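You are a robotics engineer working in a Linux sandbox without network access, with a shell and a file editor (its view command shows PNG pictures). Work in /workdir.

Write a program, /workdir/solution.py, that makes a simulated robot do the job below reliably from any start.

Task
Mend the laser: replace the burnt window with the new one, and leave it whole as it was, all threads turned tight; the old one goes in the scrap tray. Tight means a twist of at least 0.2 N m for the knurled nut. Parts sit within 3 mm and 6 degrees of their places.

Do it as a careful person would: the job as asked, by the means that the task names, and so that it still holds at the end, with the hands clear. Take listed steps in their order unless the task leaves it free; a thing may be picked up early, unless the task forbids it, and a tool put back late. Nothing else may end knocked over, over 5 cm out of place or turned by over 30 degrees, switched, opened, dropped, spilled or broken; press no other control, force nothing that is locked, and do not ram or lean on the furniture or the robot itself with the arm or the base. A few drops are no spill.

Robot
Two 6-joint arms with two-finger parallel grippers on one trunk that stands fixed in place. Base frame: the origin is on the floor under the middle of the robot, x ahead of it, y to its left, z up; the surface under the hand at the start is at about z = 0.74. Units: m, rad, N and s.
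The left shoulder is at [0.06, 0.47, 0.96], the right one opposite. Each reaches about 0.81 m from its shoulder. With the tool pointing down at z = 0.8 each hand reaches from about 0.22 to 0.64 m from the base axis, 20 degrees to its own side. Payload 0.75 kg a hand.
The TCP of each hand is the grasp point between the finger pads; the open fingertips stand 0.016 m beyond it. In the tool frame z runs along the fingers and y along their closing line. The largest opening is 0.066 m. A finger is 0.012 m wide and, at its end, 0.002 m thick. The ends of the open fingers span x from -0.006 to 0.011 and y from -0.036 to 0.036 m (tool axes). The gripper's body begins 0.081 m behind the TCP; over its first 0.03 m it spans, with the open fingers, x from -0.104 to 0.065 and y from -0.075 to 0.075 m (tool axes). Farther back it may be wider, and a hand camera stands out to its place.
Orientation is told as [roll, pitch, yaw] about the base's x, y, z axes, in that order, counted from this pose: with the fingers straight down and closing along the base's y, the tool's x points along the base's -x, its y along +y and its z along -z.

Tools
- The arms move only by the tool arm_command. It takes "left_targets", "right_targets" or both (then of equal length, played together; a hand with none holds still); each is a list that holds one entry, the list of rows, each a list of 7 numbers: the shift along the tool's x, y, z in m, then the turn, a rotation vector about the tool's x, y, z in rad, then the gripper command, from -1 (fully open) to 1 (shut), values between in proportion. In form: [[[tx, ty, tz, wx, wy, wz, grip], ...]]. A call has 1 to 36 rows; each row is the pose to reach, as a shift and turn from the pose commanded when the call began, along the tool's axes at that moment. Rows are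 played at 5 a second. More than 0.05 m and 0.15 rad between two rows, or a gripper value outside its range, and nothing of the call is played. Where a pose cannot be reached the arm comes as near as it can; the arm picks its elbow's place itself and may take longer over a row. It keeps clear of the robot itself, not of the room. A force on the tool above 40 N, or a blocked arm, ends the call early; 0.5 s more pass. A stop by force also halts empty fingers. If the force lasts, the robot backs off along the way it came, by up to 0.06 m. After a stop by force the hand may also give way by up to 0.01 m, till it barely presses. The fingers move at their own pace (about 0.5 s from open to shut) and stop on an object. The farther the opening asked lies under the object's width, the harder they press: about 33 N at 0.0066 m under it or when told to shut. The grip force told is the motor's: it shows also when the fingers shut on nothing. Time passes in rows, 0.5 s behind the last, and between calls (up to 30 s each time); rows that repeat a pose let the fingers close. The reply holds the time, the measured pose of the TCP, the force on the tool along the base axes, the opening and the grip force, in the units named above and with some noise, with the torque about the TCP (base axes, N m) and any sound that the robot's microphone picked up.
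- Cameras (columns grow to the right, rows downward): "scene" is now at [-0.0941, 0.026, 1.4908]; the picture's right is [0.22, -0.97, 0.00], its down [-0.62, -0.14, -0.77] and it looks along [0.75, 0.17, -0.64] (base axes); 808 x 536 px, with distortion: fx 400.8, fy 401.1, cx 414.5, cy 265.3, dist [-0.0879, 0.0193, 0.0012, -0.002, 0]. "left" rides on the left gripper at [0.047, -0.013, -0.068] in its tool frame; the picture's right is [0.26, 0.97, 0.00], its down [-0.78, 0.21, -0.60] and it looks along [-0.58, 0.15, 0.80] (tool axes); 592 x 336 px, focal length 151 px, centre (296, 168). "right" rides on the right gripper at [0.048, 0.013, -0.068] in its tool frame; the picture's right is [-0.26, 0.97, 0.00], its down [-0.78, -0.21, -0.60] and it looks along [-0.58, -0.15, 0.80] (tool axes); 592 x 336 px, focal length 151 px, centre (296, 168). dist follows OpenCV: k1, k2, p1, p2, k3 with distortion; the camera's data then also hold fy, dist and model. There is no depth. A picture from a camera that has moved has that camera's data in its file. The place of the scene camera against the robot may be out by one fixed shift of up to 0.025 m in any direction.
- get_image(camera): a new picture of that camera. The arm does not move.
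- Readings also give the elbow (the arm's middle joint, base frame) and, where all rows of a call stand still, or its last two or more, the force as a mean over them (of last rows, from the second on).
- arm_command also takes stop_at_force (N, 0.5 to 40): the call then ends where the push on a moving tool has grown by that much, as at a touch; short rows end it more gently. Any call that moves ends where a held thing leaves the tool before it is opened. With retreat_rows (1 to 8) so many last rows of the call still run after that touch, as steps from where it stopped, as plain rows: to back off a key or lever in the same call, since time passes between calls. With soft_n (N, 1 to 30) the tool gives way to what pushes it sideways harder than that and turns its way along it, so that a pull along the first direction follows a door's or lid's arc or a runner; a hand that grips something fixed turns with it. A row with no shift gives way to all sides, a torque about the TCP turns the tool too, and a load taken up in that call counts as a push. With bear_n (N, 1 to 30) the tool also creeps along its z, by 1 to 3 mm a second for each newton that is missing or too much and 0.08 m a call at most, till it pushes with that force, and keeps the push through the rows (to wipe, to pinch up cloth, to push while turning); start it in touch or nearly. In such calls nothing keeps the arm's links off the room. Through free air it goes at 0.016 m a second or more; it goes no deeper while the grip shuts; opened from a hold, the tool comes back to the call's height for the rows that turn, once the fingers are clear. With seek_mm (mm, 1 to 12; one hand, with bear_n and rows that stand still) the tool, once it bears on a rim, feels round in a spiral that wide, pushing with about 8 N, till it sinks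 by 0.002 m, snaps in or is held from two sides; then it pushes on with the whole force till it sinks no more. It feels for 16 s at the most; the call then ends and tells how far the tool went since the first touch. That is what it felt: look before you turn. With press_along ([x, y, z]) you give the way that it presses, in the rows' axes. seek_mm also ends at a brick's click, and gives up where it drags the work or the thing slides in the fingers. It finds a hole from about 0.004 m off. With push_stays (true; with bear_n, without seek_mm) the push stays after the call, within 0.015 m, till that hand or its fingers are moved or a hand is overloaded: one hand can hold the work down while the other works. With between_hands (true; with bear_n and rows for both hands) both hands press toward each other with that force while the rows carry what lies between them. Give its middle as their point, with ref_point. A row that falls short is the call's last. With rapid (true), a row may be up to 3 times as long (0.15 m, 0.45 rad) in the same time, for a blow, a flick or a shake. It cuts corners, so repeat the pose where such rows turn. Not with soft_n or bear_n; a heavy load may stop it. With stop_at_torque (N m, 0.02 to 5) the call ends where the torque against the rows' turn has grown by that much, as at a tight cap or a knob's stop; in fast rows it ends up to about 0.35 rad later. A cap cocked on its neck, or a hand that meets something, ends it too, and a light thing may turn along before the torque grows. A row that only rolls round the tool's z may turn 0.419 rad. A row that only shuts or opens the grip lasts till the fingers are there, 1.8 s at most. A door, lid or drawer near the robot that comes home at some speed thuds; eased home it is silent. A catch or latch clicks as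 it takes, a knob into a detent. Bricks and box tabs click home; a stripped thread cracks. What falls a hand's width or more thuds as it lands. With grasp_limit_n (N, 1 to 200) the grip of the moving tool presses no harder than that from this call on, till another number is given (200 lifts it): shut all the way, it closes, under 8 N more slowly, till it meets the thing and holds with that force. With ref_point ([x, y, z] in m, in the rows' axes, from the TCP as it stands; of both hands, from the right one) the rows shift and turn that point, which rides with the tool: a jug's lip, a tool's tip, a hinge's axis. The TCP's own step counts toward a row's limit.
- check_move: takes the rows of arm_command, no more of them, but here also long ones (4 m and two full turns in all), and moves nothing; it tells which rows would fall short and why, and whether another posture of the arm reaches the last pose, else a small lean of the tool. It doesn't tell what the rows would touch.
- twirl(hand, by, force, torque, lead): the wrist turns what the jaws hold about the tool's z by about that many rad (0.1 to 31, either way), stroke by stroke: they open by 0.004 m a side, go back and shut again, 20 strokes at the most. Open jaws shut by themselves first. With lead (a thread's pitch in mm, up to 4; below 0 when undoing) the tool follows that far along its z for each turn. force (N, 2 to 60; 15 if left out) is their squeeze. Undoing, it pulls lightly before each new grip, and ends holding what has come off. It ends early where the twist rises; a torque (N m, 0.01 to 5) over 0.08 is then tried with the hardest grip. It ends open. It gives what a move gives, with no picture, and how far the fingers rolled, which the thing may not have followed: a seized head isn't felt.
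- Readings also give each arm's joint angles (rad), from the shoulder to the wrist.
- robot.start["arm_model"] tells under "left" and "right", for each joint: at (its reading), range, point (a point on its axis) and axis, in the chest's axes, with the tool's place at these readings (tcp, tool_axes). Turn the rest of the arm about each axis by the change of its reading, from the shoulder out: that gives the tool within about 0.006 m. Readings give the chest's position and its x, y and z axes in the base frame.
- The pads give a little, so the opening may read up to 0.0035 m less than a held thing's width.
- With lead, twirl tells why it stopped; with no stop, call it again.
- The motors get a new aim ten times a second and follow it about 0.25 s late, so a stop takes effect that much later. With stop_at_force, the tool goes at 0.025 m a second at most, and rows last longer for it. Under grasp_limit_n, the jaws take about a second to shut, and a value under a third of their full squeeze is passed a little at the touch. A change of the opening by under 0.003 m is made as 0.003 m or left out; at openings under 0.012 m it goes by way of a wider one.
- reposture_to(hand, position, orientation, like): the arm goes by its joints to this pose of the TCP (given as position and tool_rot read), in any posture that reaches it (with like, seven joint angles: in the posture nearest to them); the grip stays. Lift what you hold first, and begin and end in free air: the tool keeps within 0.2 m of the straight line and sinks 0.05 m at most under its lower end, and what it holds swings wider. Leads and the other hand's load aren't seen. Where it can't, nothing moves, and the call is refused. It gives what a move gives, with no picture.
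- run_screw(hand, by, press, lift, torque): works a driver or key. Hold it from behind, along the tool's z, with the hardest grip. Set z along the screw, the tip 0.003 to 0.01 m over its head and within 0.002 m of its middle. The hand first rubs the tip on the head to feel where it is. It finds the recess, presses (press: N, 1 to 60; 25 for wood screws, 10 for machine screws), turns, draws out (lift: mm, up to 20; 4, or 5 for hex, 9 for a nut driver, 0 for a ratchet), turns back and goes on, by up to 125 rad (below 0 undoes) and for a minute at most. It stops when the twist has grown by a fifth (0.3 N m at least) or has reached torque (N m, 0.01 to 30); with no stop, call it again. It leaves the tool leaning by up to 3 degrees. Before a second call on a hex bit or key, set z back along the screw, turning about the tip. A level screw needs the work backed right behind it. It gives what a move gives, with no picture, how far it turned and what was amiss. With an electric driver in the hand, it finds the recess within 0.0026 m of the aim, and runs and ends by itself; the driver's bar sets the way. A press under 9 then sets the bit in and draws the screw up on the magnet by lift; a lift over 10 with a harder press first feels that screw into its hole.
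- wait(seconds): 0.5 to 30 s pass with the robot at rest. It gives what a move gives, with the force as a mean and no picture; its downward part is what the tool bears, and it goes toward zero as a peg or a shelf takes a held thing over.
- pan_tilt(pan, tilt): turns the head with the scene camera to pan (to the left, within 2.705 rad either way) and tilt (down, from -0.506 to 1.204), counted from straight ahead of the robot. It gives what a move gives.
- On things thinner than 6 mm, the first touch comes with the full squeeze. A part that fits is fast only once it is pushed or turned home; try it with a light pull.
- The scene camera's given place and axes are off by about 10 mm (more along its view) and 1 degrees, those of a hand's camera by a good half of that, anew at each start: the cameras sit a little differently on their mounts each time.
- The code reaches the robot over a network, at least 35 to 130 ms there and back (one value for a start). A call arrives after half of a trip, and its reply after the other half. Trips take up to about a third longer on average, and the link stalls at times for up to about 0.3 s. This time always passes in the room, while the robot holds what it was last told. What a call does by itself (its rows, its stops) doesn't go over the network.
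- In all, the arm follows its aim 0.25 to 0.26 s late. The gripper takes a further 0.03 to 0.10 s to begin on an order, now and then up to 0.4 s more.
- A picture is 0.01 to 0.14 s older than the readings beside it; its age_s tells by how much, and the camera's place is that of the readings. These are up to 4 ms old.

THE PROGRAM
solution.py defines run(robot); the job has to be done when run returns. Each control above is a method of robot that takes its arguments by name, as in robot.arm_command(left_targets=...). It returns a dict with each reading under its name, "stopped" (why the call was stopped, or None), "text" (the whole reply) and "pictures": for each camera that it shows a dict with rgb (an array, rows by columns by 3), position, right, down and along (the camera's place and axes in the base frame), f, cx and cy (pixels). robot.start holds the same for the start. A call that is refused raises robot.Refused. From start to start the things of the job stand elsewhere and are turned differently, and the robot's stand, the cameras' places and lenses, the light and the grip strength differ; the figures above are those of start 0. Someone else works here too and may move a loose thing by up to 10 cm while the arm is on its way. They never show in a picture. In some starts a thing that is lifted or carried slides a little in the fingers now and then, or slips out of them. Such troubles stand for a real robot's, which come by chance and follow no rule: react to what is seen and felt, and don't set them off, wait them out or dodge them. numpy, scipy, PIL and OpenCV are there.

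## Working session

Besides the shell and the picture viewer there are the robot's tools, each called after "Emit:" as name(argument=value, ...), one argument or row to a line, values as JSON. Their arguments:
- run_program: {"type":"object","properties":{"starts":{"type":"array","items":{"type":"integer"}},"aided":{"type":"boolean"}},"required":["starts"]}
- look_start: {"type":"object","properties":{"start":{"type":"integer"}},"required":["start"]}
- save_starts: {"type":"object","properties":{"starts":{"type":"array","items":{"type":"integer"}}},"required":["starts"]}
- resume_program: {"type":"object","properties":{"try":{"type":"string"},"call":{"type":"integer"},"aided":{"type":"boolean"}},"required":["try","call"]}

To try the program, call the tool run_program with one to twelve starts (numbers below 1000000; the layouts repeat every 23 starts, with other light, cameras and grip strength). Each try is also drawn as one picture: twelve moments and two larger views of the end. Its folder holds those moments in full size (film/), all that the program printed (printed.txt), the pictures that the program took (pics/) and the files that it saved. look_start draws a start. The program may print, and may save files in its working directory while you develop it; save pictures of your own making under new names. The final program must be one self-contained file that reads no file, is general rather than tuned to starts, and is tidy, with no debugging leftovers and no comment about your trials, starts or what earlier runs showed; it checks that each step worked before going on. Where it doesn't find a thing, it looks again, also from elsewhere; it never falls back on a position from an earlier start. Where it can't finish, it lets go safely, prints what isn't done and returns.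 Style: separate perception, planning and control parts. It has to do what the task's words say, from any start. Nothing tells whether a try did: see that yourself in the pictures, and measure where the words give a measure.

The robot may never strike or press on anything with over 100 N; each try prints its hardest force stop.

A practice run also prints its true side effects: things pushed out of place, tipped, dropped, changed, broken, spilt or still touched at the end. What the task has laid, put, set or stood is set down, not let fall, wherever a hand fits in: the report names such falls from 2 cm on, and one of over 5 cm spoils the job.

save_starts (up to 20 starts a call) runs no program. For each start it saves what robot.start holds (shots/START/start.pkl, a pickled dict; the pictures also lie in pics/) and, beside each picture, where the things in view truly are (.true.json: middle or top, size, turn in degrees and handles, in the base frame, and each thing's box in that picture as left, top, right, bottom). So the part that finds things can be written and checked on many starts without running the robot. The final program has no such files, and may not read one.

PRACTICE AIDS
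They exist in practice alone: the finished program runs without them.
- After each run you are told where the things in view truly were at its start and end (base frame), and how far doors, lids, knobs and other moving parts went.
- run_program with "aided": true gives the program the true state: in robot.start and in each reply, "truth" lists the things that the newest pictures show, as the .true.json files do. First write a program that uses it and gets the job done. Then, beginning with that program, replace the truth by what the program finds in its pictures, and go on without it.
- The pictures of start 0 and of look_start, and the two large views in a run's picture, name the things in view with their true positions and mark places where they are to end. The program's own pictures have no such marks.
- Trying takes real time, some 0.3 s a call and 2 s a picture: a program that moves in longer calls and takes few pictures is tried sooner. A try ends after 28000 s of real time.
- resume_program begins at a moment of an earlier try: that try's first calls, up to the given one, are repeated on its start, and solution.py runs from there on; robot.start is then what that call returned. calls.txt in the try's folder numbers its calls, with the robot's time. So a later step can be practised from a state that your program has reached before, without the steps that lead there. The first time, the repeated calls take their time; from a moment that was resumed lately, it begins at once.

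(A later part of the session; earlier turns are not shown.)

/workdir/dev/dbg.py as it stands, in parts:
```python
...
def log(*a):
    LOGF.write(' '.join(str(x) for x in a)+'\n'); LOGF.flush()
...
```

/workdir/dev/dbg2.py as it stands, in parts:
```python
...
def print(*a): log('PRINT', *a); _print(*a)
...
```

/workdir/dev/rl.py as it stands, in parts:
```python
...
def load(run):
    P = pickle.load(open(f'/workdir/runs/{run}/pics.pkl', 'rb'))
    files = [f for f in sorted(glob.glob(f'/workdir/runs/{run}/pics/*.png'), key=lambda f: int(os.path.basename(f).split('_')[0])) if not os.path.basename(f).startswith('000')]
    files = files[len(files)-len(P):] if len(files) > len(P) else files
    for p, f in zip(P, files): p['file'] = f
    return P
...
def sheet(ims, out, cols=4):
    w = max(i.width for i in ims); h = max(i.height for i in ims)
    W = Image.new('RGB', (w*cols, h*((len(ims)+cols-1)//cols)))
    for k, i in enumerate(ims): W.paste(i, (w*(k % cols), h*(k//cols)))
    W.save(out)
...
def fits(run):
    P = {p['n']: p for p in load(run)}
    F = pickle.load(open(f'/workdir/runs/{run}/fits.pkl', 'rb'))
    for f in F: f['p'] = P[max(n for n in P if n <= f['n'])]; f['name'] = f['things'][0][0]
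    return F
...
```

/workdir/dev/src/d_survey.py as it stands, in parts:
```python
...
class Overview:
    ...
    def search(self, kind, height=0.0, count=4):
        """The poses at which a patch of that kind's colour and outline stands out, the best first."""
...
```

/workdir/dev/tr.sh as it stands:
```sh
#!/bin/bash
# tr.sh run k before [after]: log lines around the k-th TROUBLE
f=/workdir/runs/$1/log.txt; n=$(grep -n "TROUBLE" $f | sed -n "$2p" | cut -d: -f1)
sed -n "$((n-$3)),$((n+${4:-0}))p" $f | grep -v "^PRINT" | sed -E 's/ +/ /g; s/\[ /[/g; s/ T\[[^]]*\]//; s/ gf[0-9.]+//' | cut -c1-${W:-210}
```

```bash
cd /workdir; cp -r dev/src dev/src_045; for s in 237 255 274 249 234; do echo "== $s"; grep -n "twist True\|twist False" runs/045_start$s/log.txt | grep -v sight; done; f=runs/045_start237/log.txt; n=$(grep -n "^  twist" $f | sed -n 1p | cut -d: -f1); sed -n "$((n-22)),$((n+2))p" $f | sed -E 's/ +/ /g; s/\[ /[/g' | cut -c1-260
```

```text
== 237
988:  twist True 5 0.44
1151:  twist True 5 0.48
== 255
989:  twist True 6 0.48
1156:  twist True 4 0.45
== 274
906:  twist True 7 0.44
1079:  twist True 2 0.47
== 249
975:  twist True 5 0.46
1146:  twist True 4 0.47
== 234
990:  twist True 5 0.44
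1188:  twist True 6 0.47
#614 t1106 arm l 16r [0.2 0. -0. ] g1.00 {'stop_at_torque': 0.15} p[443.8 52.9 881.7] r[1. 4.2 -139.5] F[-3.5 4.8 0. ] T[34. 7. 6.] w24.4 gf32.9 
#615 t1107 arm l 2r [0. 0. 0.] g-0.15 p[442.7 53.2 883.4] r[0.7 4. -140. ] F[-1.3 0.2 0.6] T[31. 15. 1.] w38.4 gf0.0 
#616 t1110 arm l 8r [0.2 0. -0. ] g-0.15 p[441.9 52.6 881.6] r[-0.5 -4. 36.7] F[2.3 -3.3 0.6] T[31. 17. 1.] w38.4 gf0.1 
#617 t1110 arm l 1r [-0.5 -3. -1.9] g-0.15 p[443.2 51.2 882.2] r[-1. -3.9 37.3] F[-12. 15.2 -3.7] T[3. -5. -4.] w38.4 gf0.1 
 settle True 1 [-0.1 -0.1 0.3] [0.3 0.1 0.1] st 0.576
#618 t1112 arm l 2r [0. 0. 0.] g1.00 p[443.1 51.6 882.3] r[-0.9 -4. 37.8] F[-1.4 1.1 0.9] T[-7. 4. -2.] w24.2 gf33.3 
#619 t1116 arm l 16r [0.2 0. -0. ] g1.00 {'stop_at_torque': 0.15} p[443.2 52. 881.6] r[1.1 4. -139.5] F[-19.7 22.9 -0.9] T[-10. -42. 1.] w24.2 gf33.0 
#620 t1118 arm l 2r [0. 0. 0.] g-0.15 p[443.8 51.2 880.9] r[1.4 3.9 -139.8] F[-10.9 12.8 -4.3] T[-23. -27. -5.] w38.2 gf0.1 
#621 t1120 arm l 8r [0.2 0. -0. ] g-0.15 p[444. 51.5 881.3] r[-1.1 -4.1 37.1] F[-6.8 9.1 -3.6] T[-20. -15. -4.] w38.2 gf0.2 
 settle True 0 [-0.9 -0.4 0.7] [0.2 0.3 0.3] st 0.576
#622 t1121 arm l 2r [0. 0. 0.] g1.00 p[443.4 51.9 881.6] r[-1. -4.1 37.7] F[4.2 -4.9 3. ] T[1. 10. 3.] w24.1 gf33.4 
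#623 t1125 arm l 16r [0.2 0. -0. ] g1.00 {'stop_at_torque': 0.15} p[443. 51.6 881.2] r[1.1 3.9 -139.1] F[5. -5.1 1.9] T[5. 35. 9.] w24.1 gf33.6 
#624 t1126 arm l 2r [0. 0. 0.] g-0.15 p[443.3 51.7 881.4] r[1.2 4. -139.4] F[-3.6 3.9 -1.8] T[4. 15. 4.] w38.1 gf0.0 
#625 t1128 arm l 8r [0.2 0. -0. ] g-0.15 p[443.5 51.2 882. ] r[-1.1 -4. 36.9] F[-2.6 2.5 -0.6] T[5. 6. -4.] w38.1 gf0.1 
 settle True 0 [-0.4 -0.1 -0.5] [0.3 0.2 0.5] st 0.576
#626 t1129 arm l 2r [0. 0. 0.] g1.00 p[443.2 51.7 881.8] r[-0.9 -4. 37.4] F[4.9 -5.2 3.4] T[4. 15. -4.] w24.2 gf32.8 
#627 t1132 arm l 16r [0.2 0. -0. ] g1.00 {'stop_at_torque': 0.15} p[443.2 51.9 881.8] r[2.7 -3.3 -14.7] F[-2.2 3.7 0.5] T[-18. -14. -26.] w24.2 gf32.9 stopped in row 6 (left hand): the torque grew by the amount asked; the commanded pose is now the measured one
#628 t1133 arm l 1r [0. -0. -0.] g1.00 p[443.2 51.9 881.8] r[2.7 -3.3 -15.2] F[-6.6 6.8 -0.3] T[-20. -19. 29.] w24.1 gf33.0 
#629 t1134 arm l 1r [0. -0. -0.] g1.00 p[443.2 51.9 881.8] r[2.8 -3.2 -17.7] F[-1.5 2. 0.2] T[-4. -8. 32.] w24.1 gf33.3 
#630 t1134 arm l 1r [0. -0. -0.] g1.00 p[443.2 51.9 881.8] r[3. -3. -20.6] F[8.7 -11.3 4.3] T[30. 22. 41.] w24.1 gf32.8 
#631 t1135 arm l 1r [0. -0. -0.] g1.00 p[443.2 51.9 881.8] r[3.1 -2.9 -23.3] F[-1.4 1.6 1. ] T[8. -21. 36.] w24.1 gf32.2 
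#632 t1136 arm l 1r [0. -0. -0.] g1.00 p[443.2 51.9 881.8] r[3.2 -2.7 -25.9] F[1.3 -2.2 2.1] T[25. 9. 46.] w24.1 gf32.7 
 twist True 5 0.44
#633 t1137 arm l 2r [0. 0. 0.] g-0.52 p[443.2 51.9 881.8] r[3.3 -2.6 -27.7] F[-4.8 6.5 -1.4] T[-10. -5. 7.] w50.1 gf0.0 
#634 t1139 arm l 8r [-1.2 -0. -35.9] g-0.52 p[440.2 52.5 898.3] r[3.3 -1.7 -27.8] F[-1. 2.2 -7.4] T[-25. -25. -1.] w50.1 gf0.0 
```

```bash
cd /workdir; ls runs/045_start237 | head -30; tail -5 runs/045_start237/printed.txt
```

```text
calls.txt
film
film.png
fits.pkl
log.txt
pics
pics.pkl
printed.txt
solution.py
state01_744.py
state02_636.py
state03_532.py
state04_491.py
state05_451.py
state06_408.py
state07_369.py
state08_330.py
state09_284.py
state10_187.py
state11_97.py
state12_52.py
Could not yet take off the nozzle: the left arm did not get through.
Could not yet take off the nozzle: it slipped out of the fingers.
The laser is mended, and the burnt window lies in the scrap tray.
```

```bash
cd /workdir; cat > /tmp/v.py <<'EOF'
import pickle,glob
for r in sorted(glob.glob('/workdir/runs/04[25]_start*')):
    P=pickle.load(open(r+'/pics.pkl','rb'))
    t=P[-1]['truth'] or []
    o=[(x['name'][:3],x['centre'][2],x['yaw'],x['tilt']) for x in t if 'centre' in x and x['name'][:3] in('knu','cop')]
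    print(r[-12:],o)
print([x for x in t if x['name'][:3]=='knu'][0])
P=pickle.load(open('/workdir/runs/045_start237/pics.pkl','rb'))
for p in P:
    if p['n']>520: print(p['n'],[(x['centre'],x['yaw'],x['tilt']) for x in p['truth'] if x['name'][:3]=='knu' and x['centre'][1]>0.03])
EOF
python3 /tmp/v.py
```

```text
042_start230 [('cop', 0.865, -90.0, 0), ('knu', 0.868, 25.0, 0), ('knu', 0.868, -3.0, 0)]
042_start232 [('cop', 0.865, -90.0, 0), ('knu', 0.868, 31.0, 0), ('knu', 0.868, 26.0, 0)]
042_start234 [('cop', 0.865, -90.0, 0), ('knu', 0.753, -89.0, 90), ('knu', 0.753, -168.0, 0)]
042_start237 [('cop', 0.893, -90.0, 2), ('knu', 0.753, 108.0, 0), ('knu', 0.753, -166.0, 0)]
042_start239 [('cop', 0.865, -90.0, 0), ('knu', 0.868, 26.0, 0), ('knu', 0.868, 28.0, 0)]
042_start240 [('cop', 0.865, -90.0, 0), ('knu', 0.868, 27.0, 0), ('knu', 0.868, 30.0, 0)]
042_start242 [('cop', 0.865, -90.0, 0), ('knu', 0.868, 29.0, 0), ('knu', 0.868, 27.0, 0)]
042_start243 [('cop', 0.865, -90.0, 0), ('knu', 0.868, 28.0, 0), ('knu', 0.753, 115.0, 90)]
042_start246 [('cop', 0.865, -90.0, 0), ('knu', 0.868, 24.0, 0), ('knu', 0.868, 29.0, 0)]
042_start249 [('cop', 0.758, -89.0, 0), ('knu', 0.753, 106.0, 0), ('knu', 0.753, -170.0, 0)]
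042_start250 [('cop', 0.865, -90.0, 0), ('knu', 0.868, -15.0, 0), ('knu', 0.868, 11.0, 0)]
042_start252 [('cop', 0.758, -88.0, 0), ('knu', 0.753, 107.0, 0), ('knu', 0.753, -167.0, 0)]
045_start118 [('cop', 0.758, -91.0, 0), ('knu', 0.753, 102.0, 0), ('knu', 0.753, -171.0, 0)]
045_start123 [('cop', 0.762, -145.0, 90), ('knu', 0.753, 96.0, 0), ('knu', 0.753, 175.0, 90)]
045_start132 [('cop', 0.865, -91.0, 0), ('knu', 0.868, 29.0, 0), ('knu', 0.868, 28.0, 0)]
045_start234 [('cop', 0.865, -90.0, 0), ('knu', 0.868, 28.0, 0), ('knu', 0.868, 24.0, 0)]
045_start237 [('cop', 0.865, -90.0, 0), ('knu', 0.868, 87.0, 0), ('knu', 0.868, 25.0, 0)]
045_start243 [('cop', 0.865, -90.0, 0), ('knu', 0.868, 24.0, 0), ('knu', 0.868, 27.0, 0)]
045_start249 [('cop', 0.865, -90.0, 0), ('knu', 0.868, -59.0, 0), ('knu', 0.868, 31.0, 0)]
045_start252 [('cop', 0.865, -90.0, 0), ('knu', 0.868, 25.0, 0), ('knu', 0.868, 27.0, 0)]
045_start255 [('cop', 0.865, -90.0, 0), ('knu', 0.868, 70.0, 0), ('knu', 0.868, 26.0, 0)]
045_start270 [('cop', 0.865, -90.0, 0), ('knu', 0.868, 32.0, 0), ('knu', 0.868, 27.0, 0)]
045_start273 [('cop', 0.865, -91.0, 0), ('knu', 0.868, 30.0, 0), ('knu', 0.868, 16.0, 0)]
045_start274 [('cop', 0.865, -90.0, 0), ('knu', 0.868, 35.0, 0), ('knu', 0.868, 58.0, 0)]
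{'name': 'knurled nut', 'centre': [0.493, 0.158, 0.868], 'size': [0.026, 0.026, 0.026], 'yaw': 35.0, 'tilt': 0, 'foot_top_z': [0.855, 0.881]}
523 [([0.443, 0.444, 0.753], 108.0, 0)]
525 [([0.443, 0.444, 0.753], 108.0, 0)]
531 [([0.443, 0.444, 0.753], 108.0, 0)]
540 [([0.443, 0.444, 0.753], 108.0, 0)]
542 [([0.443, 0.444, 0.753], 108.0, 0)]
549 [([0.44, 0.444, 0.772], 108.0, 1)]
555 [([0.444, 0.06, 0.904], 115.0, 2)]
559 [([0.444, 0.057, 0.892], 115.0, 3)]
562 [([0.443, 0.058, 0.884], 116.0, 3)]
567 [([0.443, 0.058, 0.874], 116.0, 0)]
635 [([0.443, 0.058, 0.868], 87.0, 0)]
648 [([0.443, 0.058, 0.868], 87.0, 0)]
650 [([0.443, 0.058, 0.868], 87.0, 0)]
655 [([0.443, 0.058, 0.868], 87.0, 0)]
663 [([0.443, 0.058, 0.868], 87.0, 0)]
665 [([0.443, 0.058, 0.868], 87.0, 0)]
669 [([0.443, 0.058, 0.868], 87.0, 0)]
674 [([0.443, 0.058, 0.868], 87.0, 0)]
743 [([0.443, 0.058, 0.868], 87.0, 0)]
755 [([0.443, 0.058, 0.868], 87.0, 0)]
756 [([0.443, 0.058, 0.868], 87.0, 0)]
```

```bash
cd /workdir; cat > /tmp/v.py <<'EOF'
import pickle,glob,re
for r in sorted(glob.glob('/workdir/runs/04[25]_start*')):
    P=pickle.load(open(r+'/pics.pkl','rb')); L=open(r+'/log.txt').read()
    for name,sy in (('left',1),('right',-1)):
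        m=re.search(f'== STEP screw the {name}(.*?)== STEP',L,re.S)
        if not m: continue
        t=m.group(1); ns=[int(x) for x in re.findall(r'^#(\d+) image',t,re.M)]
        ly=[x['centre'][1] for x in P[0]['truth'] or [] if x['name'][:3]=='cop']
        rows=[]
        for p in P:
            if p['n'] in ns:
                c=[x for x in p['truth'] if x['name'][:3]=='cop']
                for x in p['truth']:
                    if x['name'][:3]=='knu' and c and abs(x['centre'][1]-c[0]['centre'][1]-sy*.048)<.005 and x['centre'][2]<.878: rows.append((x['centre'][2],x['yaw'],x['tilt']))
        if len(rows)<2: continue
        k=len(re.findall('stop_at_torque',t)); 
        tw=[l for l in t.split('\n') if 'stopped in row' in l]
        print(r[-12:],name,rows[-2],rows[-1],'d',(rows[-2][1]-rows[-1][1])%360,'strokes',k,[re.search(r'row (\d+)',l).group(1) for l in tw])
EOF
python3 /tmp/v.py
```

```text
042_start230 left (0.874, 55.0, 0) (0.868, 25.0, 0) d 30.0 strokes 12 ['4']
042_start230 right (0.874, 59.0, 0) (0.868, -3.0, 0) d 62.0 strokes 12 ['9']
042_start232 left (0.874, 57.0, 0) (0.868, 31.0, 0) d 26.0 strokes 12 ['5']
042_start232 right (0.874, 59.0, 0) (0.868, 26.0, 0) d 33.0 strokes 12 ['6']
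042_start239 left (0.874, 56.0, 0) (0.868, 26.0, 0) d 30.0 strokes 12 ['5']
042_start239 right (0.874, 60.0, 0) (0.868, 28.0, 0) d 32.0 strokes 12 ['5']
042_start240 left (0.874, 56.0, 0) (0.868, 27.0, 0) d 29.0 strokes 12 ['5']
042_start240 right (0.874, 61.0, 0) (0.868, 30.0, 0) d 31.0 strokes 12 ['6']
042_start242 left (0.874, 58.0, 0) (0.868, 29.0, 0) d 29.0 strokes 12 ['5']
042_start242 right (0.874, 59.0, 0) (0.868, 27.0, 0) d 32.0 strokes 12 ['6']
042_start243 left (0.874, 57.0, 0) (0.868, 28.0, 0) d 29.0 strokes 12 ['6']
042_start246 left (0.874, 56.0, 0) (0.868, 24.0, 0) d 32.0 strokes 12 ['5']
042_start246 right (0.874, 60.0, 0) (0.868, 29.0, 0) d 31.0 strokes 12 ['6']
042_start250 left (0.874, 14.0, 0) (0.868, -15.0, 0) d 29.0 strokes 13 ['6', '2']
042_start250 right (0.874, 58.0, 0) (0.868, 11.0, 0) d 47.0 strokes 12 ['7']
045_start132 left (0.874, 57.0, 0) (0.868, 29.0, 0) d 28.0 strokes 12 ['5']
045_start132 right (0.874, 62.0, 0) (0.868, 28.0, 0) d 34.0 strokes 12 ['6']
045_start234 left (0.874, 57.0, 0) (0.868, 28.0, 0) d 29.0 strokes 12 ['6']
045_start234 right (0.874, 60.0, 0) (0.868, 24.0, 0) d 36.0 strokes 12 ['6']
045_start237 left (0.874, 116.0, 0) (0.868, 87.0, 0) d 29.0 strokes 12 ['6']
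045_start237 right (0.874, 61.0, 0) (0.868, 25.0, 0) d 36.0 strokes 12 ['6']
045_start243 left (0.874, 57.0, 0) (0.868, 24.0, 0) d 33.0 strokes 12 ['6']
045_start243 right (0.874, 61.0, 0) (0.868, 27.0, 0) d 34.0 strokes 12 ['6']
045_start249 left (0.874, -31.0, 0) (0.868, -59.0, 0) d 28.0 strokes 12 ['6']
045_start249 right (0.874, 64.0, 0) (0.868, 31.0, 0) d 33.0 strokes 12 ['6']
045_start252 left (0.874, 57.0, 0) (0.868, 25.0, 0) d 32.0 strokes 12 ['6']
045_start252 right (0.874, 63.0, 0) (0.868, 27.0, 0) d 36.0 strokes 12 ['6']
045_start255 left (0.874, 117.0, 0) (0.868, 70.0, 0) d 47.0 strokes 12 ['7']
045_start255 right (0.874, 58.0, 0) (0.868, 26.0, 0) d 32.0 strokes 12 ['6']
045_start270 left (0.874, 59.0, 0) (0.868, 32.0, 0) d 27.0 strokes 12 ['6']
045_start270 right (0.874, 59.0, 0) (0.868, 27.0, 0) d 32.0 strokes 12 ['6']
045_start273 left (0.868, 30.0, 0) (0.753, 103.0, 0) d 287.0 strokes 12 ['6']
045_start273 right (0.874, 57.0, 1) (0.868, 16.0, 0) d 41.0 strokes 12 ['7']
045_start274 left (0.874, 63.0, 0) (0.868, 35.0, 0) d 28.0 strokes 12 ['5']
045_start274 right (0.874, 91.0, 0) (0.868, 58.0, 0) d 33.0 strokes 12 ['4']
```

```bash
cd /workdir; W=200 dev/tr.sh 045_start237 1 16 22 | grep -v "^ fit"; echo; W=200 dev/tr.sh 045_start243 1 14 24 | grep -v "^ fit"
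```

```text
#304 t563 arm l 1r [3.6 -1.8 -16.6] g1.00 p[440.9 13.2 904.6] r[-3.8 11.1 84.4] F[-7.4 7.3 -10.8] w43.8 
#305 t565 arm l 9r [-63.5 70.5 -24.9] g1.00 p[378.4 83.7 915. ] r[16.4 -7.8 85.2] F[4.3 -5. -7.6] w43.8 
#306 t568 arm l 10r [-16.5 27.3 -47.8] g1.00 p[366.5 94.9 972.6] r[16.7 -7.8 85.1] F[1.6 -2.9 -7.7] w43.8 
#307 t570 arm l 6r [5.1 -17.1 58.4] g1.00 p[367.1 97.1 915.5] r[16.2 -7.8 84.9] F[14.2 -15. -1.6] w43.8 
#308 t572 arm l 10r [-16.6 25.9 -48.9] g1.00 p[355.5 108.2 972.5] r[16.3 -7.8 85.3] F[-9.8 11.5 -11.2] w43.8 
#309 t574 arm l 6r [2.1 -14. 60.8] g1.00 p[353.4 111.5 913.4] r[15.6 -7.1 85.4] F[10.5 -12.6 -1.6] w43.8 
#310 t579 arm l 22r [-222.3 30. 37.1] g1.00 p[333.7 339.3 915.8] r[-6.9 12.6 83.2] F[7.3 -1.6 -3.1] w43.8 
#311 t582 arm l 13r [-27.6 15.7 124.7] g1.00 p[333.3 337.3 786.7] r[-6.1 12.5 83.1] F[6.5 -2.1 -5.9] w43.8 
#312 image left
 held [334.3 327.6 773.4] [-0.3 -0.9 -1. ] in [3. 0.1 18. ] [('copp', [337.0, 330.0, 789.0], -89.0, 2)]
#313 t584 arm l 5r [-6.2 3.5 20.5] g1.00 p[332.7 338. 766. ] r[-5.8 12.4 83.7] F[7.6 -2.5 -5.5] w43.8 
#314 t585 arm l 1r [0. 1.8 0.9] g1.00 p[331.5 338.8 764.2] r[-6.2 12. 84. ] F[9.4 -1.7 -7.6] w43.8 
 settle True 1 [-2.3 0.8 -0.8] [-0.3 1.1 -0.5] st 0.269
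#315 t588 arm l 11r [-2.6 -2.2 12.3] g1.00 p[329.1 339. 755.1] r[-5.7 12.5 83.5] F[-10.3 6. 12.9] w44.0 
#316 t589 arm l 4r [-0.3 0.4 3. ] g1.00 p[329.3 338.7 755.1] r[-5.7 12.9 83.2] F[-0.3 0. 2. ] w44.0 stopped in row 3 (left hand): the force on the tool passed its limit at 40 N (the readings are from 
!! TROUBLE in _touch_down: the left arm did not get through
#317 t591 arm l 11r [8.6 -8.6 -31.3] g1.00 p[332.1 338.4 784.3] r[-6.7 12.8 83.1] F[5.7 -0.3 -6.1] w44.0 
#318 t595 arm l 13r [28.1 -12.9 -122.7] g1.00 p[326.9 339.2 907.2] r[-6. 12.7 82.8] F[-1.8 0.1 -8.1] w44.0 
#319 t598 arm l 13r [-44.9 34.3 -157.9] g1.00 p[285.5 423.7 1046.8] r[-6.2 12.6 82.9] F[-4. 0.1 -12. ] w43.8 
#320 image scene
= search scrap tray [445.6 276. 740. ] [0. 0. -1.4] [('scra', [448.0, 280.0, 755.0], -90.0, 0)]
#321 t602 arm l 12r [45. -33.8 162.1] g1.00 p[330. 338.1 907.5] r[-5.1 12.3 84.3] F[5.6 -0.9 -3.7] w43.8 
#322 t606 arm l 14r [-29. 10.5 120.7] g1.00 p[334.6 337.2 795.7] r[-5.8 12.4 83.4] F[4.3 -1.5 1.8] w0.0 stopped in row 10 (left hand): the held thing left the tool; the commanded pose is now the measu
!! TROUBLE in lay: it slipped out of the fingers
#323 t607 arm l 2r [0. 0. 0.] g-1.00 p[334.2 338.2 795.4] r[-5.6 12.2 83.5] F[0.2 0.3 1.5] w65.9 
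#324 t610 arm l 10r [4.9 -2.1 -21.9] g-1.00 p[331. 338.3 816.2] r[-4.4 12.3 83.9] F[-7.8 1.9 -2.8] w65.9 
#325 t612 arm l 11r [21.7 -9.6 -94. ] g-1.00 p[333.3 337.8 912.9] r[-5.4 12.2 83.4] F[-6.9 2.1 -4.5] w65.9 
#326 t614 arm r 2r [0. 0. 0.] g-1.00 p[285.5 -411.7 1056.7] r[4.6 1.1 1.7] F[-2.4 -0.5 -3. ] w65.9 
#327 t618 arm l 20r [-48.6 40.4 -151.9] g-1.00 p[287. 422.1 1047.2] r[1.7 -4.6 -5.6] F[-7.6 1.9 -8.4] w65.9 
#328 image scene
= search scrap tray [445. 276.7 740. ] [0. 0. -1.2] [('scra', [448.0, 280.0, 755.0], -90.0, 0)]
#329 image scene
= search nozzle [333.9 321.4 740. ] [0. 0. 5.2] [('copp', [335.0, 328.0, 758.0], -86.0, 0)]

 held [444.8 15.1 871.5] [0.1 0.2 -0.1] in [1.7 -0.1 17.9] [('copp', [444.0, 10.0, 888.0], -90.0, 1)]
 sight True twist [1.9 -4.4 -4.4] offset [-0.7 -0.2 -4.2]
 toseat [-0. -1.1 23.9] tilt 0.2
#508 t918 arm l 2r [-2.7 -0.7 4.5] g1.00 p[446. 20.6 892.7] r[5.7 16.1 95.8] F[9.8 -9.3 -1.4] w43.9 
#509 t918 arm l 1r [-1.1 0.4 0.5] g1.00 p[445.7 21.2 890.8] r[5.8 15.9 95.8] F[-2.4 2.2 -5.2] w43.9 
 settle True 1 [-0.1 0.6 -0.2] [-0.3 -0.2 0.1] st 0.574
#510 t920 arm l 7r [-1.8 -0.9 7.6] g1.00 p[447.5 20.6 890.1] r[5.4 16.4 95.5] F[5.3 -5.7 0.9] w43.9 
#511 t921 arm l 2r [-1.6 1.7 6.6] g1.00 p[445.1 21.1 877.9] r[5.5 16.5 95.6] F[12.7 -10.8 -0.9] w43.6 
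#512 image left
 held [444.2 15.5 856.8] [6.2 0.4 -0.2] in [1. -0.1 17.7] [('copp', [443.0, 9.0, 873.0], -91.0, 6)]
#513 t924 arm l 11r [1.5 -0.6 -13.8] g1.00 p[445.3 22.6 872.4] r[6.6 21.1 97.1] F[-11.8 10.7 -5.1] w43.9 stopped in row 9 (left hand): the force on the tool passed its limit at 40 N (the readings are 
!! TROUBLE in put_on: the left arm did not get through
#514 t926 arm l 8r [14.6 0.3 -29.8] g1.00 p[445. 22.7 876.8] r[7.1 21.3 97.1] F[1.7 -5.5 -16. ] w43.9 
#515 t928 arm l 7r [4.1 0.2 -10.5] g1.00 p[445.2 22.1 885.1] r[7.5 21.1 97.3] F[5.8 -10.6 -15.2] w43.9 
#516 t930 arm l 6r [4.1 0.6 -9.4] g1.00 p[445.4 21.9 895.6] r[7.6 20.6 97.2] F[1.1 -4. -16.3] w43.9 
#517 image left
 held [444.1 15.4 874.5] [9.2 1.8 0.4] in [0.5 -0.1 18.1] [('copp', [443.0, 8.0, 890.0], -90.0, 9)]
#518 t931 arm l 1r [6.1 1.4 -14.4] g1.00 p[444.2 24.1 910.4] r[7.9 20. 96. ] F[-1.6 -0.4 -12.5] w43.9 
#519 t934 arm l 9r [-62.9 65.2 -23.5] g1.00 p[379.7 86. 924.7] r[25.6 -1.6 99.6] F[7.3 -5.4 -8.5] w43.9 
#520 t936 arm l 9r [-9.4 27.8 -36.4] g1.00 p[368.8 95.5 976.5] r[25.3 -1. 99.5] F[2.5 -2.2 -6.7] w43.9 
#521 t938 arm l 7r [-2.2 -22.7 48.3] g1.00 p[368.7 94.5 927.4] r[24.5 0.2 99.6] F[13.4 -12.2 -2.2] w43.9 
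#522 t940 arm l 10r [-8.2 26. -39.1] g1.00 p[359.6 103.7 970.3] r[24.4 0.1 100. ] F[9.3 -7. -4.5] w43.9 
#523 t942 arm l 6r [-6.1 -17.2 49.3] g1.00 p[353.8 107.7 920.3] r[24.1 0.6 99.7] F[13. -12.2 -3.6] w43.9 
#524 t947 arm l 20r [-231.7 -21.2 -9.7] g1.00 p[337.4 339.2 924.5] r[3.6 31.2 95.6] F[4.2 -0.8 -3.7] w43.9 
#525 t950 arm l 13r [-65.4 -6.9 112.7] g1.00 p[337.1 334.5 794.9] r[4.9 30.8 96.4] F[4.3 0.4 -6.2] w43.9 
#526 image left
 held [336.5 325.1 775. ] [-0.9 -0.9 -0.2] in [0.5 -0.1 18.2] [('copp', [330.0, 326.0, 792.0], -92.0, 1)]
#527 t952 arm l 5r [-13. -0.3 17.9] g1.00 p[335.4 335.8 772.7] r[5.1 30.8 96.2] F[1.4 -1.3 -5.7] w43.9 
#528 t953 arm l 1r [-1.8 1.3 0.1] g1.00 p[334.2 336.6 771.5] r[5.2 30.5 96.9] F[6.3 -0.9 -6.9] w43.9 
#529 t954 arm l 1r [-0.8 1.5 -0.1] g1.00 p[332.2 338.5 770.5] r[5.9 29.9 97.3] F[0.6 -0.5 -6.9] w43.9 
 settle True 2 [-1.4 0.7 -0.5] [0. 0.1 -0.1] st 0.282
#530 t956 arm l 11r [-5.3 -5.8 10.6] g1.00 p[333.7 337.4 761.1] r[5.2 30.4 96.6] F[-5.7 0.9 1.1] w43.9 
#531 t958 arm l 4r [-2.1 1.6 3. ] g1.00 p[334.9 337.1 760.5] r[4.7 30.7 96.3] F[-7.8 2.2 10. ] w43.9 
```

```bash
cd /workdir; W=210 dev/tr.sh 045_start118 1 10 60 | grep -v "^ fit" | cut -c1-210
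```

```text
#339 t671 arm l 11r [4.7 -0.9 -14. ] g1.00 p[447.5 24.9 873.2] r[3.9 15.7 91.7] F[2.4 -3.1 -2.6] w43.4 
#340 t673 arm l 7r [2.5 0.8 -9.5] g1.00 p[446.2 25.1 880.1] r[4.5 15.4 91.9] F[-3.6 0.7 -6.1] w43.4 
#341 t676 arm l 10r [3.8 0.7 -10.4] g1.00 p[447.7 25.3 891.1] r[4.1 15.8 91.9] F[2.5 -2.7 -3.4] w43.4 
#342 t678 arm l 7r [4.1 2. -9.8] g1.00 p[447.7 25.1 900.7] r[4.3 15.6 91.7] F[-8.9 8.9 -8. ] w43.4 
#343 image left
 held [448.4 19.1 880.6] [-0.1 0.2 -0.2] in [1.8 -0. 20.4] [('air ', [444.0, 11.0, 888.0], -90.0, 1)]
= lift_off left done in 30
#344 t679 arm l 1r [3.2 0.8 -11.2] g1.00 p[447. 25.5 909.7] r[4.6 15.3 91.7] F[-8.8 7.9 -7.7] w43.4 
#345 t682 arm l 10r [4.1 15.7 -61.7] g1.00 p[435.8 37.4 983.2] r[4. 15.8 91.2] F[-7.7 7.9 -4.9] w0.0 stopped in row 10 (left hand): the held thing left the tool; the commanded pose is now the measured one 
!! TROUBLE in lay: it slipped out of the fingers
#346 t683 arm l 2r [0. 0. 0.] g-1.00 p[435. 37.1 983.9] r[4.1 16. 91.2] F[3. -2.6 2.3] w66.1 
#347 t685 arm r 2r [0. 0. 0.] g-1.00 p[287.2 -432.8 1054.7] r[-1.9 0.1 2.5] F[-2.4 -1.8 -2.1] w66.1 
#348 t687 arm l 10r [3.8 -16.4 44.8] g-1.00 p[450.5 22.2 937.5] r[2.2 16. 90.7] F[6.9 -5.4 2.3] w66.1 
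#349 image left
 sight True twist [-0.1 -3.8 -0.3] offset [1.6 0.2 -1.1]
 seated False
#350 t690 arm l 9r [-0. 19.1 -58.7] g-1.00 p[433.7 37.8 992.9] r[3.3 15.1 91.4] F[6.8 -6.1 2.5] w66.1 
#351 t692 arm l 7r [-17.5 -3.9 71. ] g-1.00 p[432.9 36.4 923.2] r[2.8 15.5 91.2] F[11.1 -10. 3. ] w66.1 
#352 t695 arm l 9r [2. 14.7 -65.7] g-1.00 p[420.5 52.9 981.8] r[3.3 14.8 91.5] F[5.7 -4.5 1. ] w66.1 
#353 t697 arm l 7r [-20.4 3. 67.7] g-1.00 p[414.9 53.8 916.9] r[2.5 15.8 90.9] F[9.5 -9.4 4. ] w66.1 
#354 t702 arm l 20r [-274.1 116.1 -200. ] g-1.00 p[303.6 369.1 1036.9] r[-3. 2.7 12.4] F[9.2 -3.9 3.9] w66.1 
#355 t703 arm l 6r [5.9 50.2 -14.5] g-1.00 p[285.7 420. 1054.7] r[-1.4 2.2 0. ] F[3.8 -1.2 5.4] w66.1 
#356 image scene
= search scrap tray [453.1 292.6 740. ] [0. 0. -1.5] [('scra', [448.0, 280.0, 755.0], -90.0, 0)]
#357 image scene
#358 t710 arm l 2r [0. 0. 0.] g-1.00 p[285. 420.3 1053.8] r[-1.3 2.5 0. ] F[-0.9 -0.7 0.9] w66.1 
#359 t715 arm l 24r [-355.1 -169.5 109.7] g-1.00 p[631.1 252.3 917.1] r[-28.3 11.9 88. ] F[-4.7 1.8 -1.5] w66.1 
#360 t718 arm l 12r [-21.7 48.8 86.6] g-1.00 p[635.4 247.9 826.4] r[-29.4 12.5 87.2] F[5.6 -2.9 3.8] w66.1 
#361 image left
#362 t722 arm l 2r [0. 0. 0.] g-1.00 p[634.6 248.5 825. ] r[-29.3 12.5 87.2] F[2.5 -2. 3.7] w66.1 
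#363 t724 arm l 10r [2.5 -14.9 -25.8] g-1.00 p[630. 255.8 839. ] r[-27.3 11.4 88.4] F[-3.3 2. -3.7] w66.1 
#364 t727 arm l 10r [13.6 -36.3 -63.9] g-1.00 p[632.8 256.6 915.7] r[-28.3 11.5 88.3] F[-10.3 3.1 -4. ] w66.1 
#365 t735 arm l 36r [2.7 0. -0.8] g-1.00 p[633.7 253.3 920.4] r[26.8 15.4 -140. ] F[0.2 -0.4 -0.9] w66.1 
#366 t738 arm l 12r [-27.8 -45.7 87.8] g-1.00 p[635.4 253.3 819.3] r[27.1 15.3 -139.7] F[3. -1. -2.3] w66.1 
#367 image left
#368 t741 arm l 2r [0. 0. 0.] g-1.00 p[635.1 253.2 819.1] r[27. 15.3 -139.8] F[2.4 -0.6 -1.7] w66.1 
#369 t744 arm l 11r [9.2 12.1 -23.7] g-1.00 p[633.5 255.1 841.6] r[26.9 15. -139.5] F[-2.8 0.4 -3.5] w66.1 
#370 t747 arm l 11r [20.7 33.1 -65.8] g-1.00 p[633.1 256.8 919.3] r[26.9 15.3 -139.4] F[-8.6 3.1 -4.7] w66.1 
#371 t750 arm l 11r [-2.7 -0.8 2.5] g-1.00 p[634. 255.4 918.6] r[29.7 -10.4 -94.6] F[6.6 -2.3 -0.2] w66.1 
```

```bash
cd /workdir; W=210 dev/tr.sh 045_start123 2 10 50 | grep -v "^ fit" | cut -c1-230; grep -h "left the tool" runs/04*_start*/log.txt | sed -E 's/ +/ /g' | cut -c1-150
```

```text
#459 t871 arm l 2r [0. 0. 0.] g1.00 p[334.3 337.3 756.6] r[-0.4 12.7 90. ] F[-0.4 -0.6 0.5] w43.8 
 grip 43.8 [-0.7 0. -0.4] 2
#460 t874 arm l 12r [8.4 -8.7 -26.2] g1.00 p[338.3 336.6 780.8] r[-1.2 13. 89.8] F[-1.2 0.2 -5.9] w43.8 
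#461 image left
 held [339.5 328.6 766.8] [-0.8 0.5 0.3] in [2.7 -0.1 18.6] [('copp', [341.0, 330.0, 782.0], -88.0, 1)]
= pick left done in 11
#462 t877 arm l 10r [6.4 1.6 -26.8] g1.00 p[335.3 337.1 806.8] r[-0.6 12.6 90. ] F[-0.9 1.9 -6.9] w43.8 
#463 t880 arm l 13r [21.9 -0.8 -100.6] g1.00 p[334.3 339. 908.1] r[-0.5 12.7 90. ] F[-1. -0.9 -9.5] w43.8 
#464 t883 arm l 16r [220.8 -68.2 48.8] g1.00 p[399.6 137.9 913.5] r[-1.6 12.7 89.3] F[2.4 -2.3 0.5] w0.0 stopped in row 12 (left hand): the held thing left the tool; the commanded pose is now the measured one [
!! TROUBLE in put_on: it slipped out of the fingers
#465 t885 arm l 2r [0. 0. 0.] g-1.00 p[399.6 138. 913.4] r[-1.6 12.7 89.3] F[1.3 -0.8 0.4] w66.0 
#466 t886 arm r 2r [0. 0. 0.] g-1.00 p[287.4 -413.7 1058.4] r[3.4 1.7 1.5] F[0. -0.4 -0.1] w65.6 
#467 t888 arm l 7r [25.1 -44.4 -1.7] g-1.00 p[442.3 114.3 919.3] r[-2.1 13. 89. ] F[-3.5 2.9 0.1] w66.0 
#468 image left
 sight True twist [-2. 1.7 0.3] offset [0.7 -0.6 3.1]
 seated False
#469 t893 arm l 21r [-248.4 142.8 -188.8] g-1.00 p[298.9 397.7 1042.2] r[-0.5 -2.7 6.1] F[9.1 -4.8 2.7] w66.0 
#470 t895 arm l 5r [7.1 22. -5.3] g-1.00 p[287.1 420.7 1051.7] r[1. -2.5 -0.3] F[3.1 -1.6 5.4] w66.0 
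#471 image scene
= search scrap tray [450.6 380.1 740. ] [0. 0. 0.2] [('scra', [448.0, 380.0, 755.0], -90.0, 0)]
#472 image scene
#473 t901 arm l 2r [0. 0. 0.] g-1.00 p[286.8 421.3 1050.8] r[1.1 -2.4 -0.3] F[2.3 -0.3 2.6] w66.0 
#474 t905 arm l 19r [-53.5 -257.2 126.3] g-1.00 p[342.4 170.3 913.1] r[-13.7 10.2 88.2] F[-4.4 5.5 -3.9] w66.0 
#475 t908 arm l 11r [-19.3 22.7 86.1] g-1.00 p[344. 169.6 826.5] r[-14. 10.5 88. ] F[-0.6 1.8 0.4] w66.0 
#476 image left
#477 t912 arm l 2r [0. 0. 0.] g-1.00 p[343.9 169.7 826.4] r[-14. 10.4 88. ] F[-1.5 0.9 0.1] w66.0 
#478 t914 arm l 10r [6.3 -6.9 -25.8] g-1.00 p[342.3 170.4 848.7] r[-13.3 10.2 88.2] F[-4.4 3.9 -3. ] w66.0 
#479 t917 arm l 10r [12. -14.8 -62.4] g-1.00 p[342.6 170.3 914.5] r[-13.6 10.2 88.2] F[-3.6 3.7 -4.8] w66.0 
#480 t921 arm l 15r [15.7 -16.1 6.8] g-1.00 p[359.3 152.7 913.8] r[1.1 -2.4 26.7] F[2.1 -2. -1.2] w66.0 
#481 t924 arm l 11r [2.7 0.3 86.9] g-1.00 p[360.8 153.2 830.1] r[0.9 -2.7 26.7] F[5.7 -6.6 1.1] w66.0 
#482 image left
#483 t927 arm l 2r [0. 0. 0.] g-1.00 p[360.6 153.5 829.9] r[0.9 -2.7 26.7] F[1.9 -2.6 -0.7] w66.0 
#484 t930 arm l 10r [0.1 -1.1 -27.4] g-1.00 p[357.8 154. 852.9] r[1.3 -2.2 26.4] F[-4.1 3.4 -3.4] w66.0 
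#485 t933 arm l 11r [-3.3 0.8 -61. ] g-1.00 p[359.3 153.8 913.7] r[1. -2.4 26.6] F[1.3 -2.2 -2. ] w66.0 
#486 t941 arm l 36r [0.3 -0.2 -0.5] g-1.00 p[359.9 152.6 915.9] r[-2.6 0.9 152.9] F[-1.2 1.3 -1.3] w66.0 
#379 t734 arm l 12r [ 2.8 39.6 -125.9] g1.00 p[437.4 35.5 975.8] r[ 4.2 15.3 91.2] F[-8. 7.3 -4.6] T[-21. -18. 4.] w0.0 gf23.7 stopped in row 5 (left 
#334 t660 arm l 10r [ 4.8 1.4 -10.2] g1.00 p[448. 25.3 911.1] r[ 3.5 18. 90. ] F[-12.1 11.4 -4.1] T[-25. -23. 3.] w0.0 gf25.0 stopped in row 9 (left h
#390 t756 arm l 13r [ 5.2 36.7 -118.8] g1.00 p[ 430.6 42.1 1003.1] r[ 3.7 16.5 90.3] F[-6.9 5.8 -3.3] T[-21. -19. 7.] w0.0 gf24.2 stopped in row 7 (le
#345 t682 arm l 10r [ 4.1 15.7 -61.7] g1.00 p[435.8 37.4 983.2] r[ 4. 15.8 91.2] F[-7.7 7.9 -4.9] T[-21. -17. 3.] w0.0 gf25.7 stopped in row 10 (left 
#464 t883 arm l 16r [220.8 -68.2 48.8] g1.00 p[399.6 137.9 913.5] r[-1.6 12.7 89.3] F[ 2.4 -2.3 0.5] T[11. 12. 3.] w0.0 gf25.6 stopped in row 12 (left
#322 t606 arm l 14r [-29. 10.5 120.7] g1.00 p[334.6 337.2 795.7] r[-5.8 12.4 83.4] F[ 4.3 -1.5 1.8] T[ -1. 33. -15.] w0.0 gf25.8 stopped in row 10 (le
```

```bash
cd /workdir; f=runs/045_start118/log.txt; sed -n '/^#372 /,$p' $f | grep -v "^   fit\|settle" | grep -v "arm [lr] 2r \[0. 0. 0.\]" | sed -E 's/ +/ /g; s/\[ /[/g; s/ T\[[^]]*\]//; s/ gf[0-9.]+//; s/F\[[^]]*\]//' | cut -c1-300 | awk '/^=|^!!|found|stopped|reach|image/ || NR>45' | head -70
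```

```text
#373 image left
= inspect [678. 240. 740.] [0. 0. -75.] -> None [('air ', [232.0, -63.0, 747.0], 114.0, 180)]
#379 image left
#382 image left
#385 image left
#388 image left
= inspect [477. 87. 833.] [0. 0. 60.] -> None [('air ', [232.0, -63.0, 747.0], 114.0, 180)]
#393 image right
= search air jet block [237.3 -54.2 740. ] [0. 0. 24.7] [('air ', [232.0, -63.0, 747.0], 114.0, 180)]
#397 image right
 found [233.3 -51.8 740. ] [0.8 -0.8 25.3] [('air ', [232.0, -63.0, 747.0], 114.0, 180)]
#399 image right
 found [233.2 -51.9 738.5] [0.8 -1. 25.3] [('air ', [232.0, -63.0, 747.0], 114.0, 180)]
#403 t826 arm r 4r [-2.2 -2.8 4. ] g-0.59 p[255.7 -98. 767.5] r[1.2 23.3 -61.6]  w51.5 stopped in row 3 (right hand): the force on the tool passed its limit at 40 N (the readings are from after the stop); the commanded pose is now the measured one 
#409 image scene
= search scrap tray [453.3 292.6 740. ] [0. 0. -1.5] [('scra', [448.0, 280.0, 755.0], -90.0, 0)]
#410 image scene
#414 image right
= inspect [717. -102. 740.] [0. 0. 0.] -> [719.9 -96.2 731.7] [-4.2 -23.5 9.5] [('air ', [235.0, -61.0, 747.0], 118.0, 180)]
= search air jet block [719.9 -96.2 731.7] [-4.2 -23.5 9.5] [('air ', [235.0, -61.0, 747.0], 118.0, 180)]
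#418 t858 arm r 5r [1.2 1.7 -3.8] g-1.00 p[615.6 -167.4 916. ] r[29.4 14.6 -83.1]  w65.8 
#419 t863 arm r 21r [-158.3 -191. -301.5] g-1.00 p[329.4 -397.9 1039.7] r[2. -3.9 -8.6]  w65.8 
#420 t865 arm r 6r [33.9 -37.7 -13.2] g-1.00 p[286.3 -432.8 1056.2] r[-1.2 -0.2 2.7]  w65.8 
#421 image scene
= search scrap tray [453.3 292.7 740. ] [0. 0. -1.6] [('scra', [448.0, 280.0, 755.0], -90.0, 0)]
#422 image scene
#424 t874 arm r 19r [-301.8 223. 116.9] g-1.00 p[572.8 -200.1 925.6] r[26.1 7.4 -73.7]  w65.8 
#425 t876 arm r 7r [18.9 41. 28.6] g-1.00 p[615.6 -166.4 911.3] r[29. 14.2 -83. ]  w65.8 
#426 image right
= inspect [717. -102. 740.] [0. 0. 0.] -> [719.6 -91.5 729.4] [-4.7 -23.7 9.5] [('air ', [235.0, -61.0, 747.0], 118.0, 180)]
= search air jet block [719.6 -91.5 729.4] [-4.7 -23.7 9.5] [('air ', [235.0, -61.0, 747.0], 118.0, 180)]
PRINT Could not yet take off the air jet block: no hand can get at the air jet block.
#429 t886 arm r 20r [-160.7 -190.9 -301.6] g-1.00 p[330.5 -397.9 1037.7] r[1.7 -3.8 -8.5]  w65.8 
#430 t887 arm r 6r [34.2 -38.1 -14.5] g-1.00 p[286.4 -433.9 1054.3] r[-1.6 -0.1 2.9]  w65.8 
#431 image scene
= search scrap tray [453.3 292.7 740. ] [0. 0. -1.6] [('scra', [448.0, 280.0, 755.0], -90.0, 0)]
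#432 image scene
#434 t896 arm r 19r [-301.4 224.3 113.1] g-1.00 p[570.8 -199.7 927.6] r[26.3 7.6 -74.1]  w65.8 
#435 t898 arm r 7r [18.5 39.3 31.5] g-1.00 p[614.2 -167.4 909.7] r[29.1 13.9 -83.4]  w65.8 
#436 image right
= inspect [717. -102. 740.] [0. 0. 0.] -> [720.7 -97.6 731.3] [-6.3 -23.4 9.2] [('air ', [235.0, -61.0, 747.0], 118.0, 180)]
= search air jet block [720.7 -97.6 731.3] [-6.3 -23.4 9.2] [('air ', [235.0, -61.0, 747.0], 118.0, 180)]
PRINT Could not yet take off the air jet block: no hand can get at the air jet block.
#439 t904 arm r 1r [-0.6 2.3 -3. ] g-1.00 p[614.7 -165.8 915.6] r[28.7 14.2 -83. ]  w65.8 
#440 t908 arm r 20r [-160.9 -196.3 -295.5] g-1.00 p[331.2 -397.3 1035.9] r[1.4 -3. -8.8]  w65.8 
#441 t910 arm r 6r [34.5 -38.2 -15.2] g-1.00 p[288.4 -432.6 1053.5] r[-1.4 0.7 2.7]  w65.8 
#442 image scene
= search scrap tray [453.2 292.7 740. ] [0. 0. -1.6] [('scra', [448.0, 280.0, 755.0], -90.0, 0)]
#443 image scene
#445 t919 arm r 19r [-301.7 223.7 110. ] g-1.00 p[572.5 -200.9 929.5] r[26.4 7.3 -73.7]  w65.8 
#446 t921 arm r 7r [18.8 39.1 31.4] g-1.00 p[615. -166.9 912. ] r[29.1 14.1 -83.4]  w65.8 
#447 image right
= inspect [717. -102. 740.] [0. 0. 0.] -> [719.8 -97.3 731.1] [-6.3 -23.2 9.2] [('air ', [235.0, -61.0, 747.0], 118.0, 180)]
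= search air jet block [719.8 -97.3 731.1] [-6.3 -23.2 9.2] [('air ', [235.0, -61.0, 747.0], 118.0, 180)]
PRINT Stopped: no hand can get at the air jet block. Not done: take off the air jet block; put the burnt window into the scrap tray; put on the new window; put on the air jet block; put on the nozzle; screw the left nut tight; screw the right nut tight; leave the burnt window in the scrap tray.
#450 t930 arm r 20r [-160.9 -190.3 -300.7] g-1.00 p[331. -396.9 1039.4] r[1.4 -3.2 -8.5]  w65.8 
#451 t932 arm r 6r [34.5 -38.2 -15.3] g-1.00 p[288.1 -431.4 1056.7] r[-1.1 0.1 2.9]  w65.8 
== END real=625
```

View /workdir/runs/045_start118/film.png

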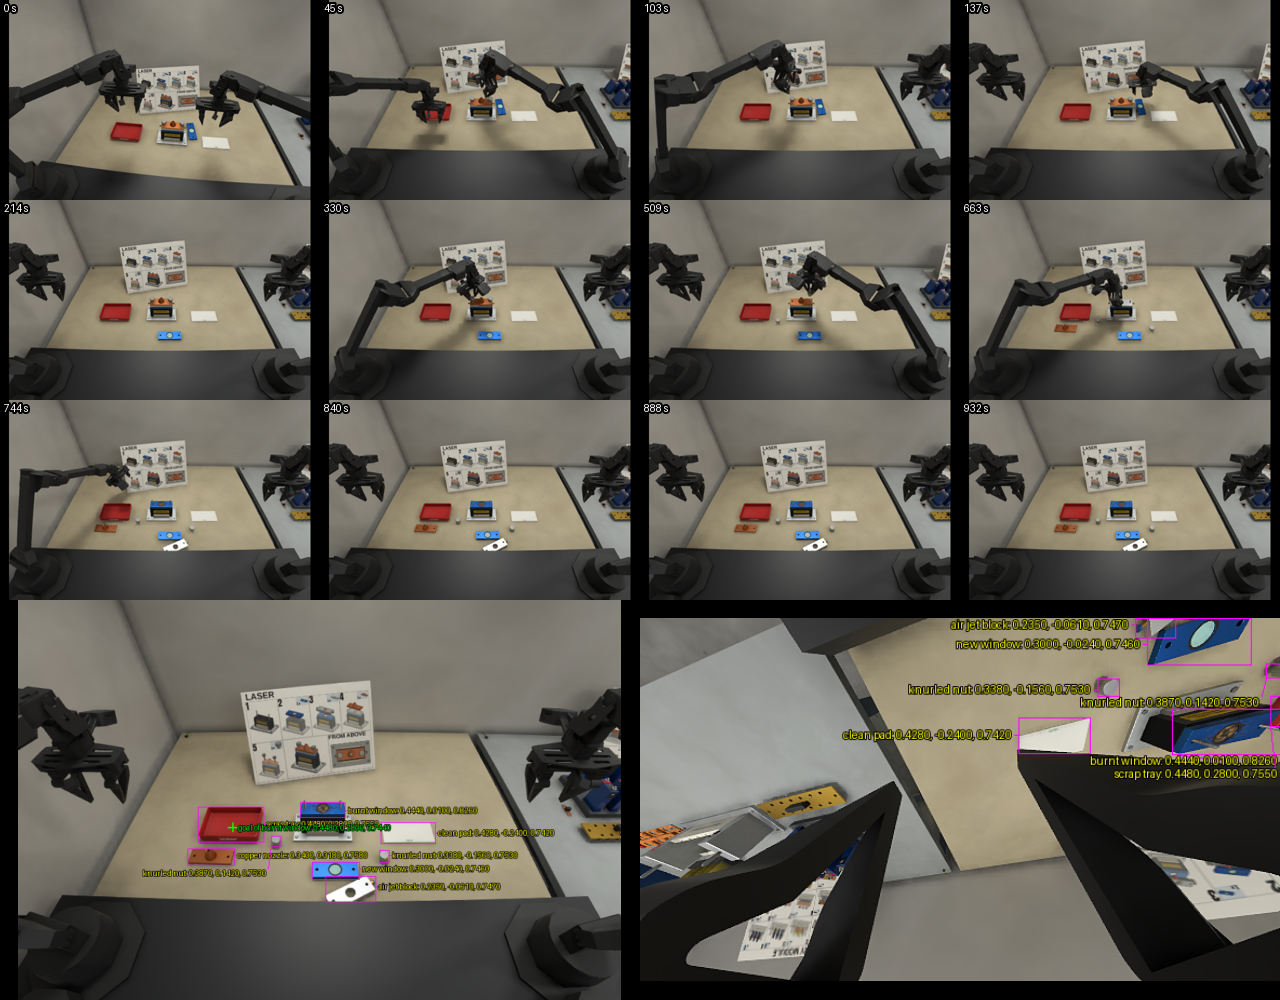

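```bash
cd /workdir; cat > /tmp/v.py <<'EOF'
exec(open('/workdir/dev/rl.py').read())
P={p['n']:p for p in load('045_start118')}
ims=[Image.open(P[n]['file']).convert('RGB') for n in (397,399)]
F=[f for f in fits('045_start234') if f['name']=='BLOCK' and f['things'][0][1][2,3]<0.75]
print([f['n'] for f in F])
ims+=[Image.open(f['p']['file']).convert('RGB') for f in F[-2:]]
ims=[i.crop((130,40,460,300)).resize((660,520),Image.BICUBIC) for i in ims]
ims.append(Image.open(P[357]['file']).convert('RGB').crop((330,290,495,420)).resize((660,520),Image.BICUBIC))
ims.append(Image.open(P[357]['file']).convert('RGB').crop((330,100,530,258)).resize((660,520),Image.BICUBIC))
sheet(ims,'/tmp/a.png',2)
EOF
python3 /tmp/v.py
```

```text
[358, 449, 451]
```

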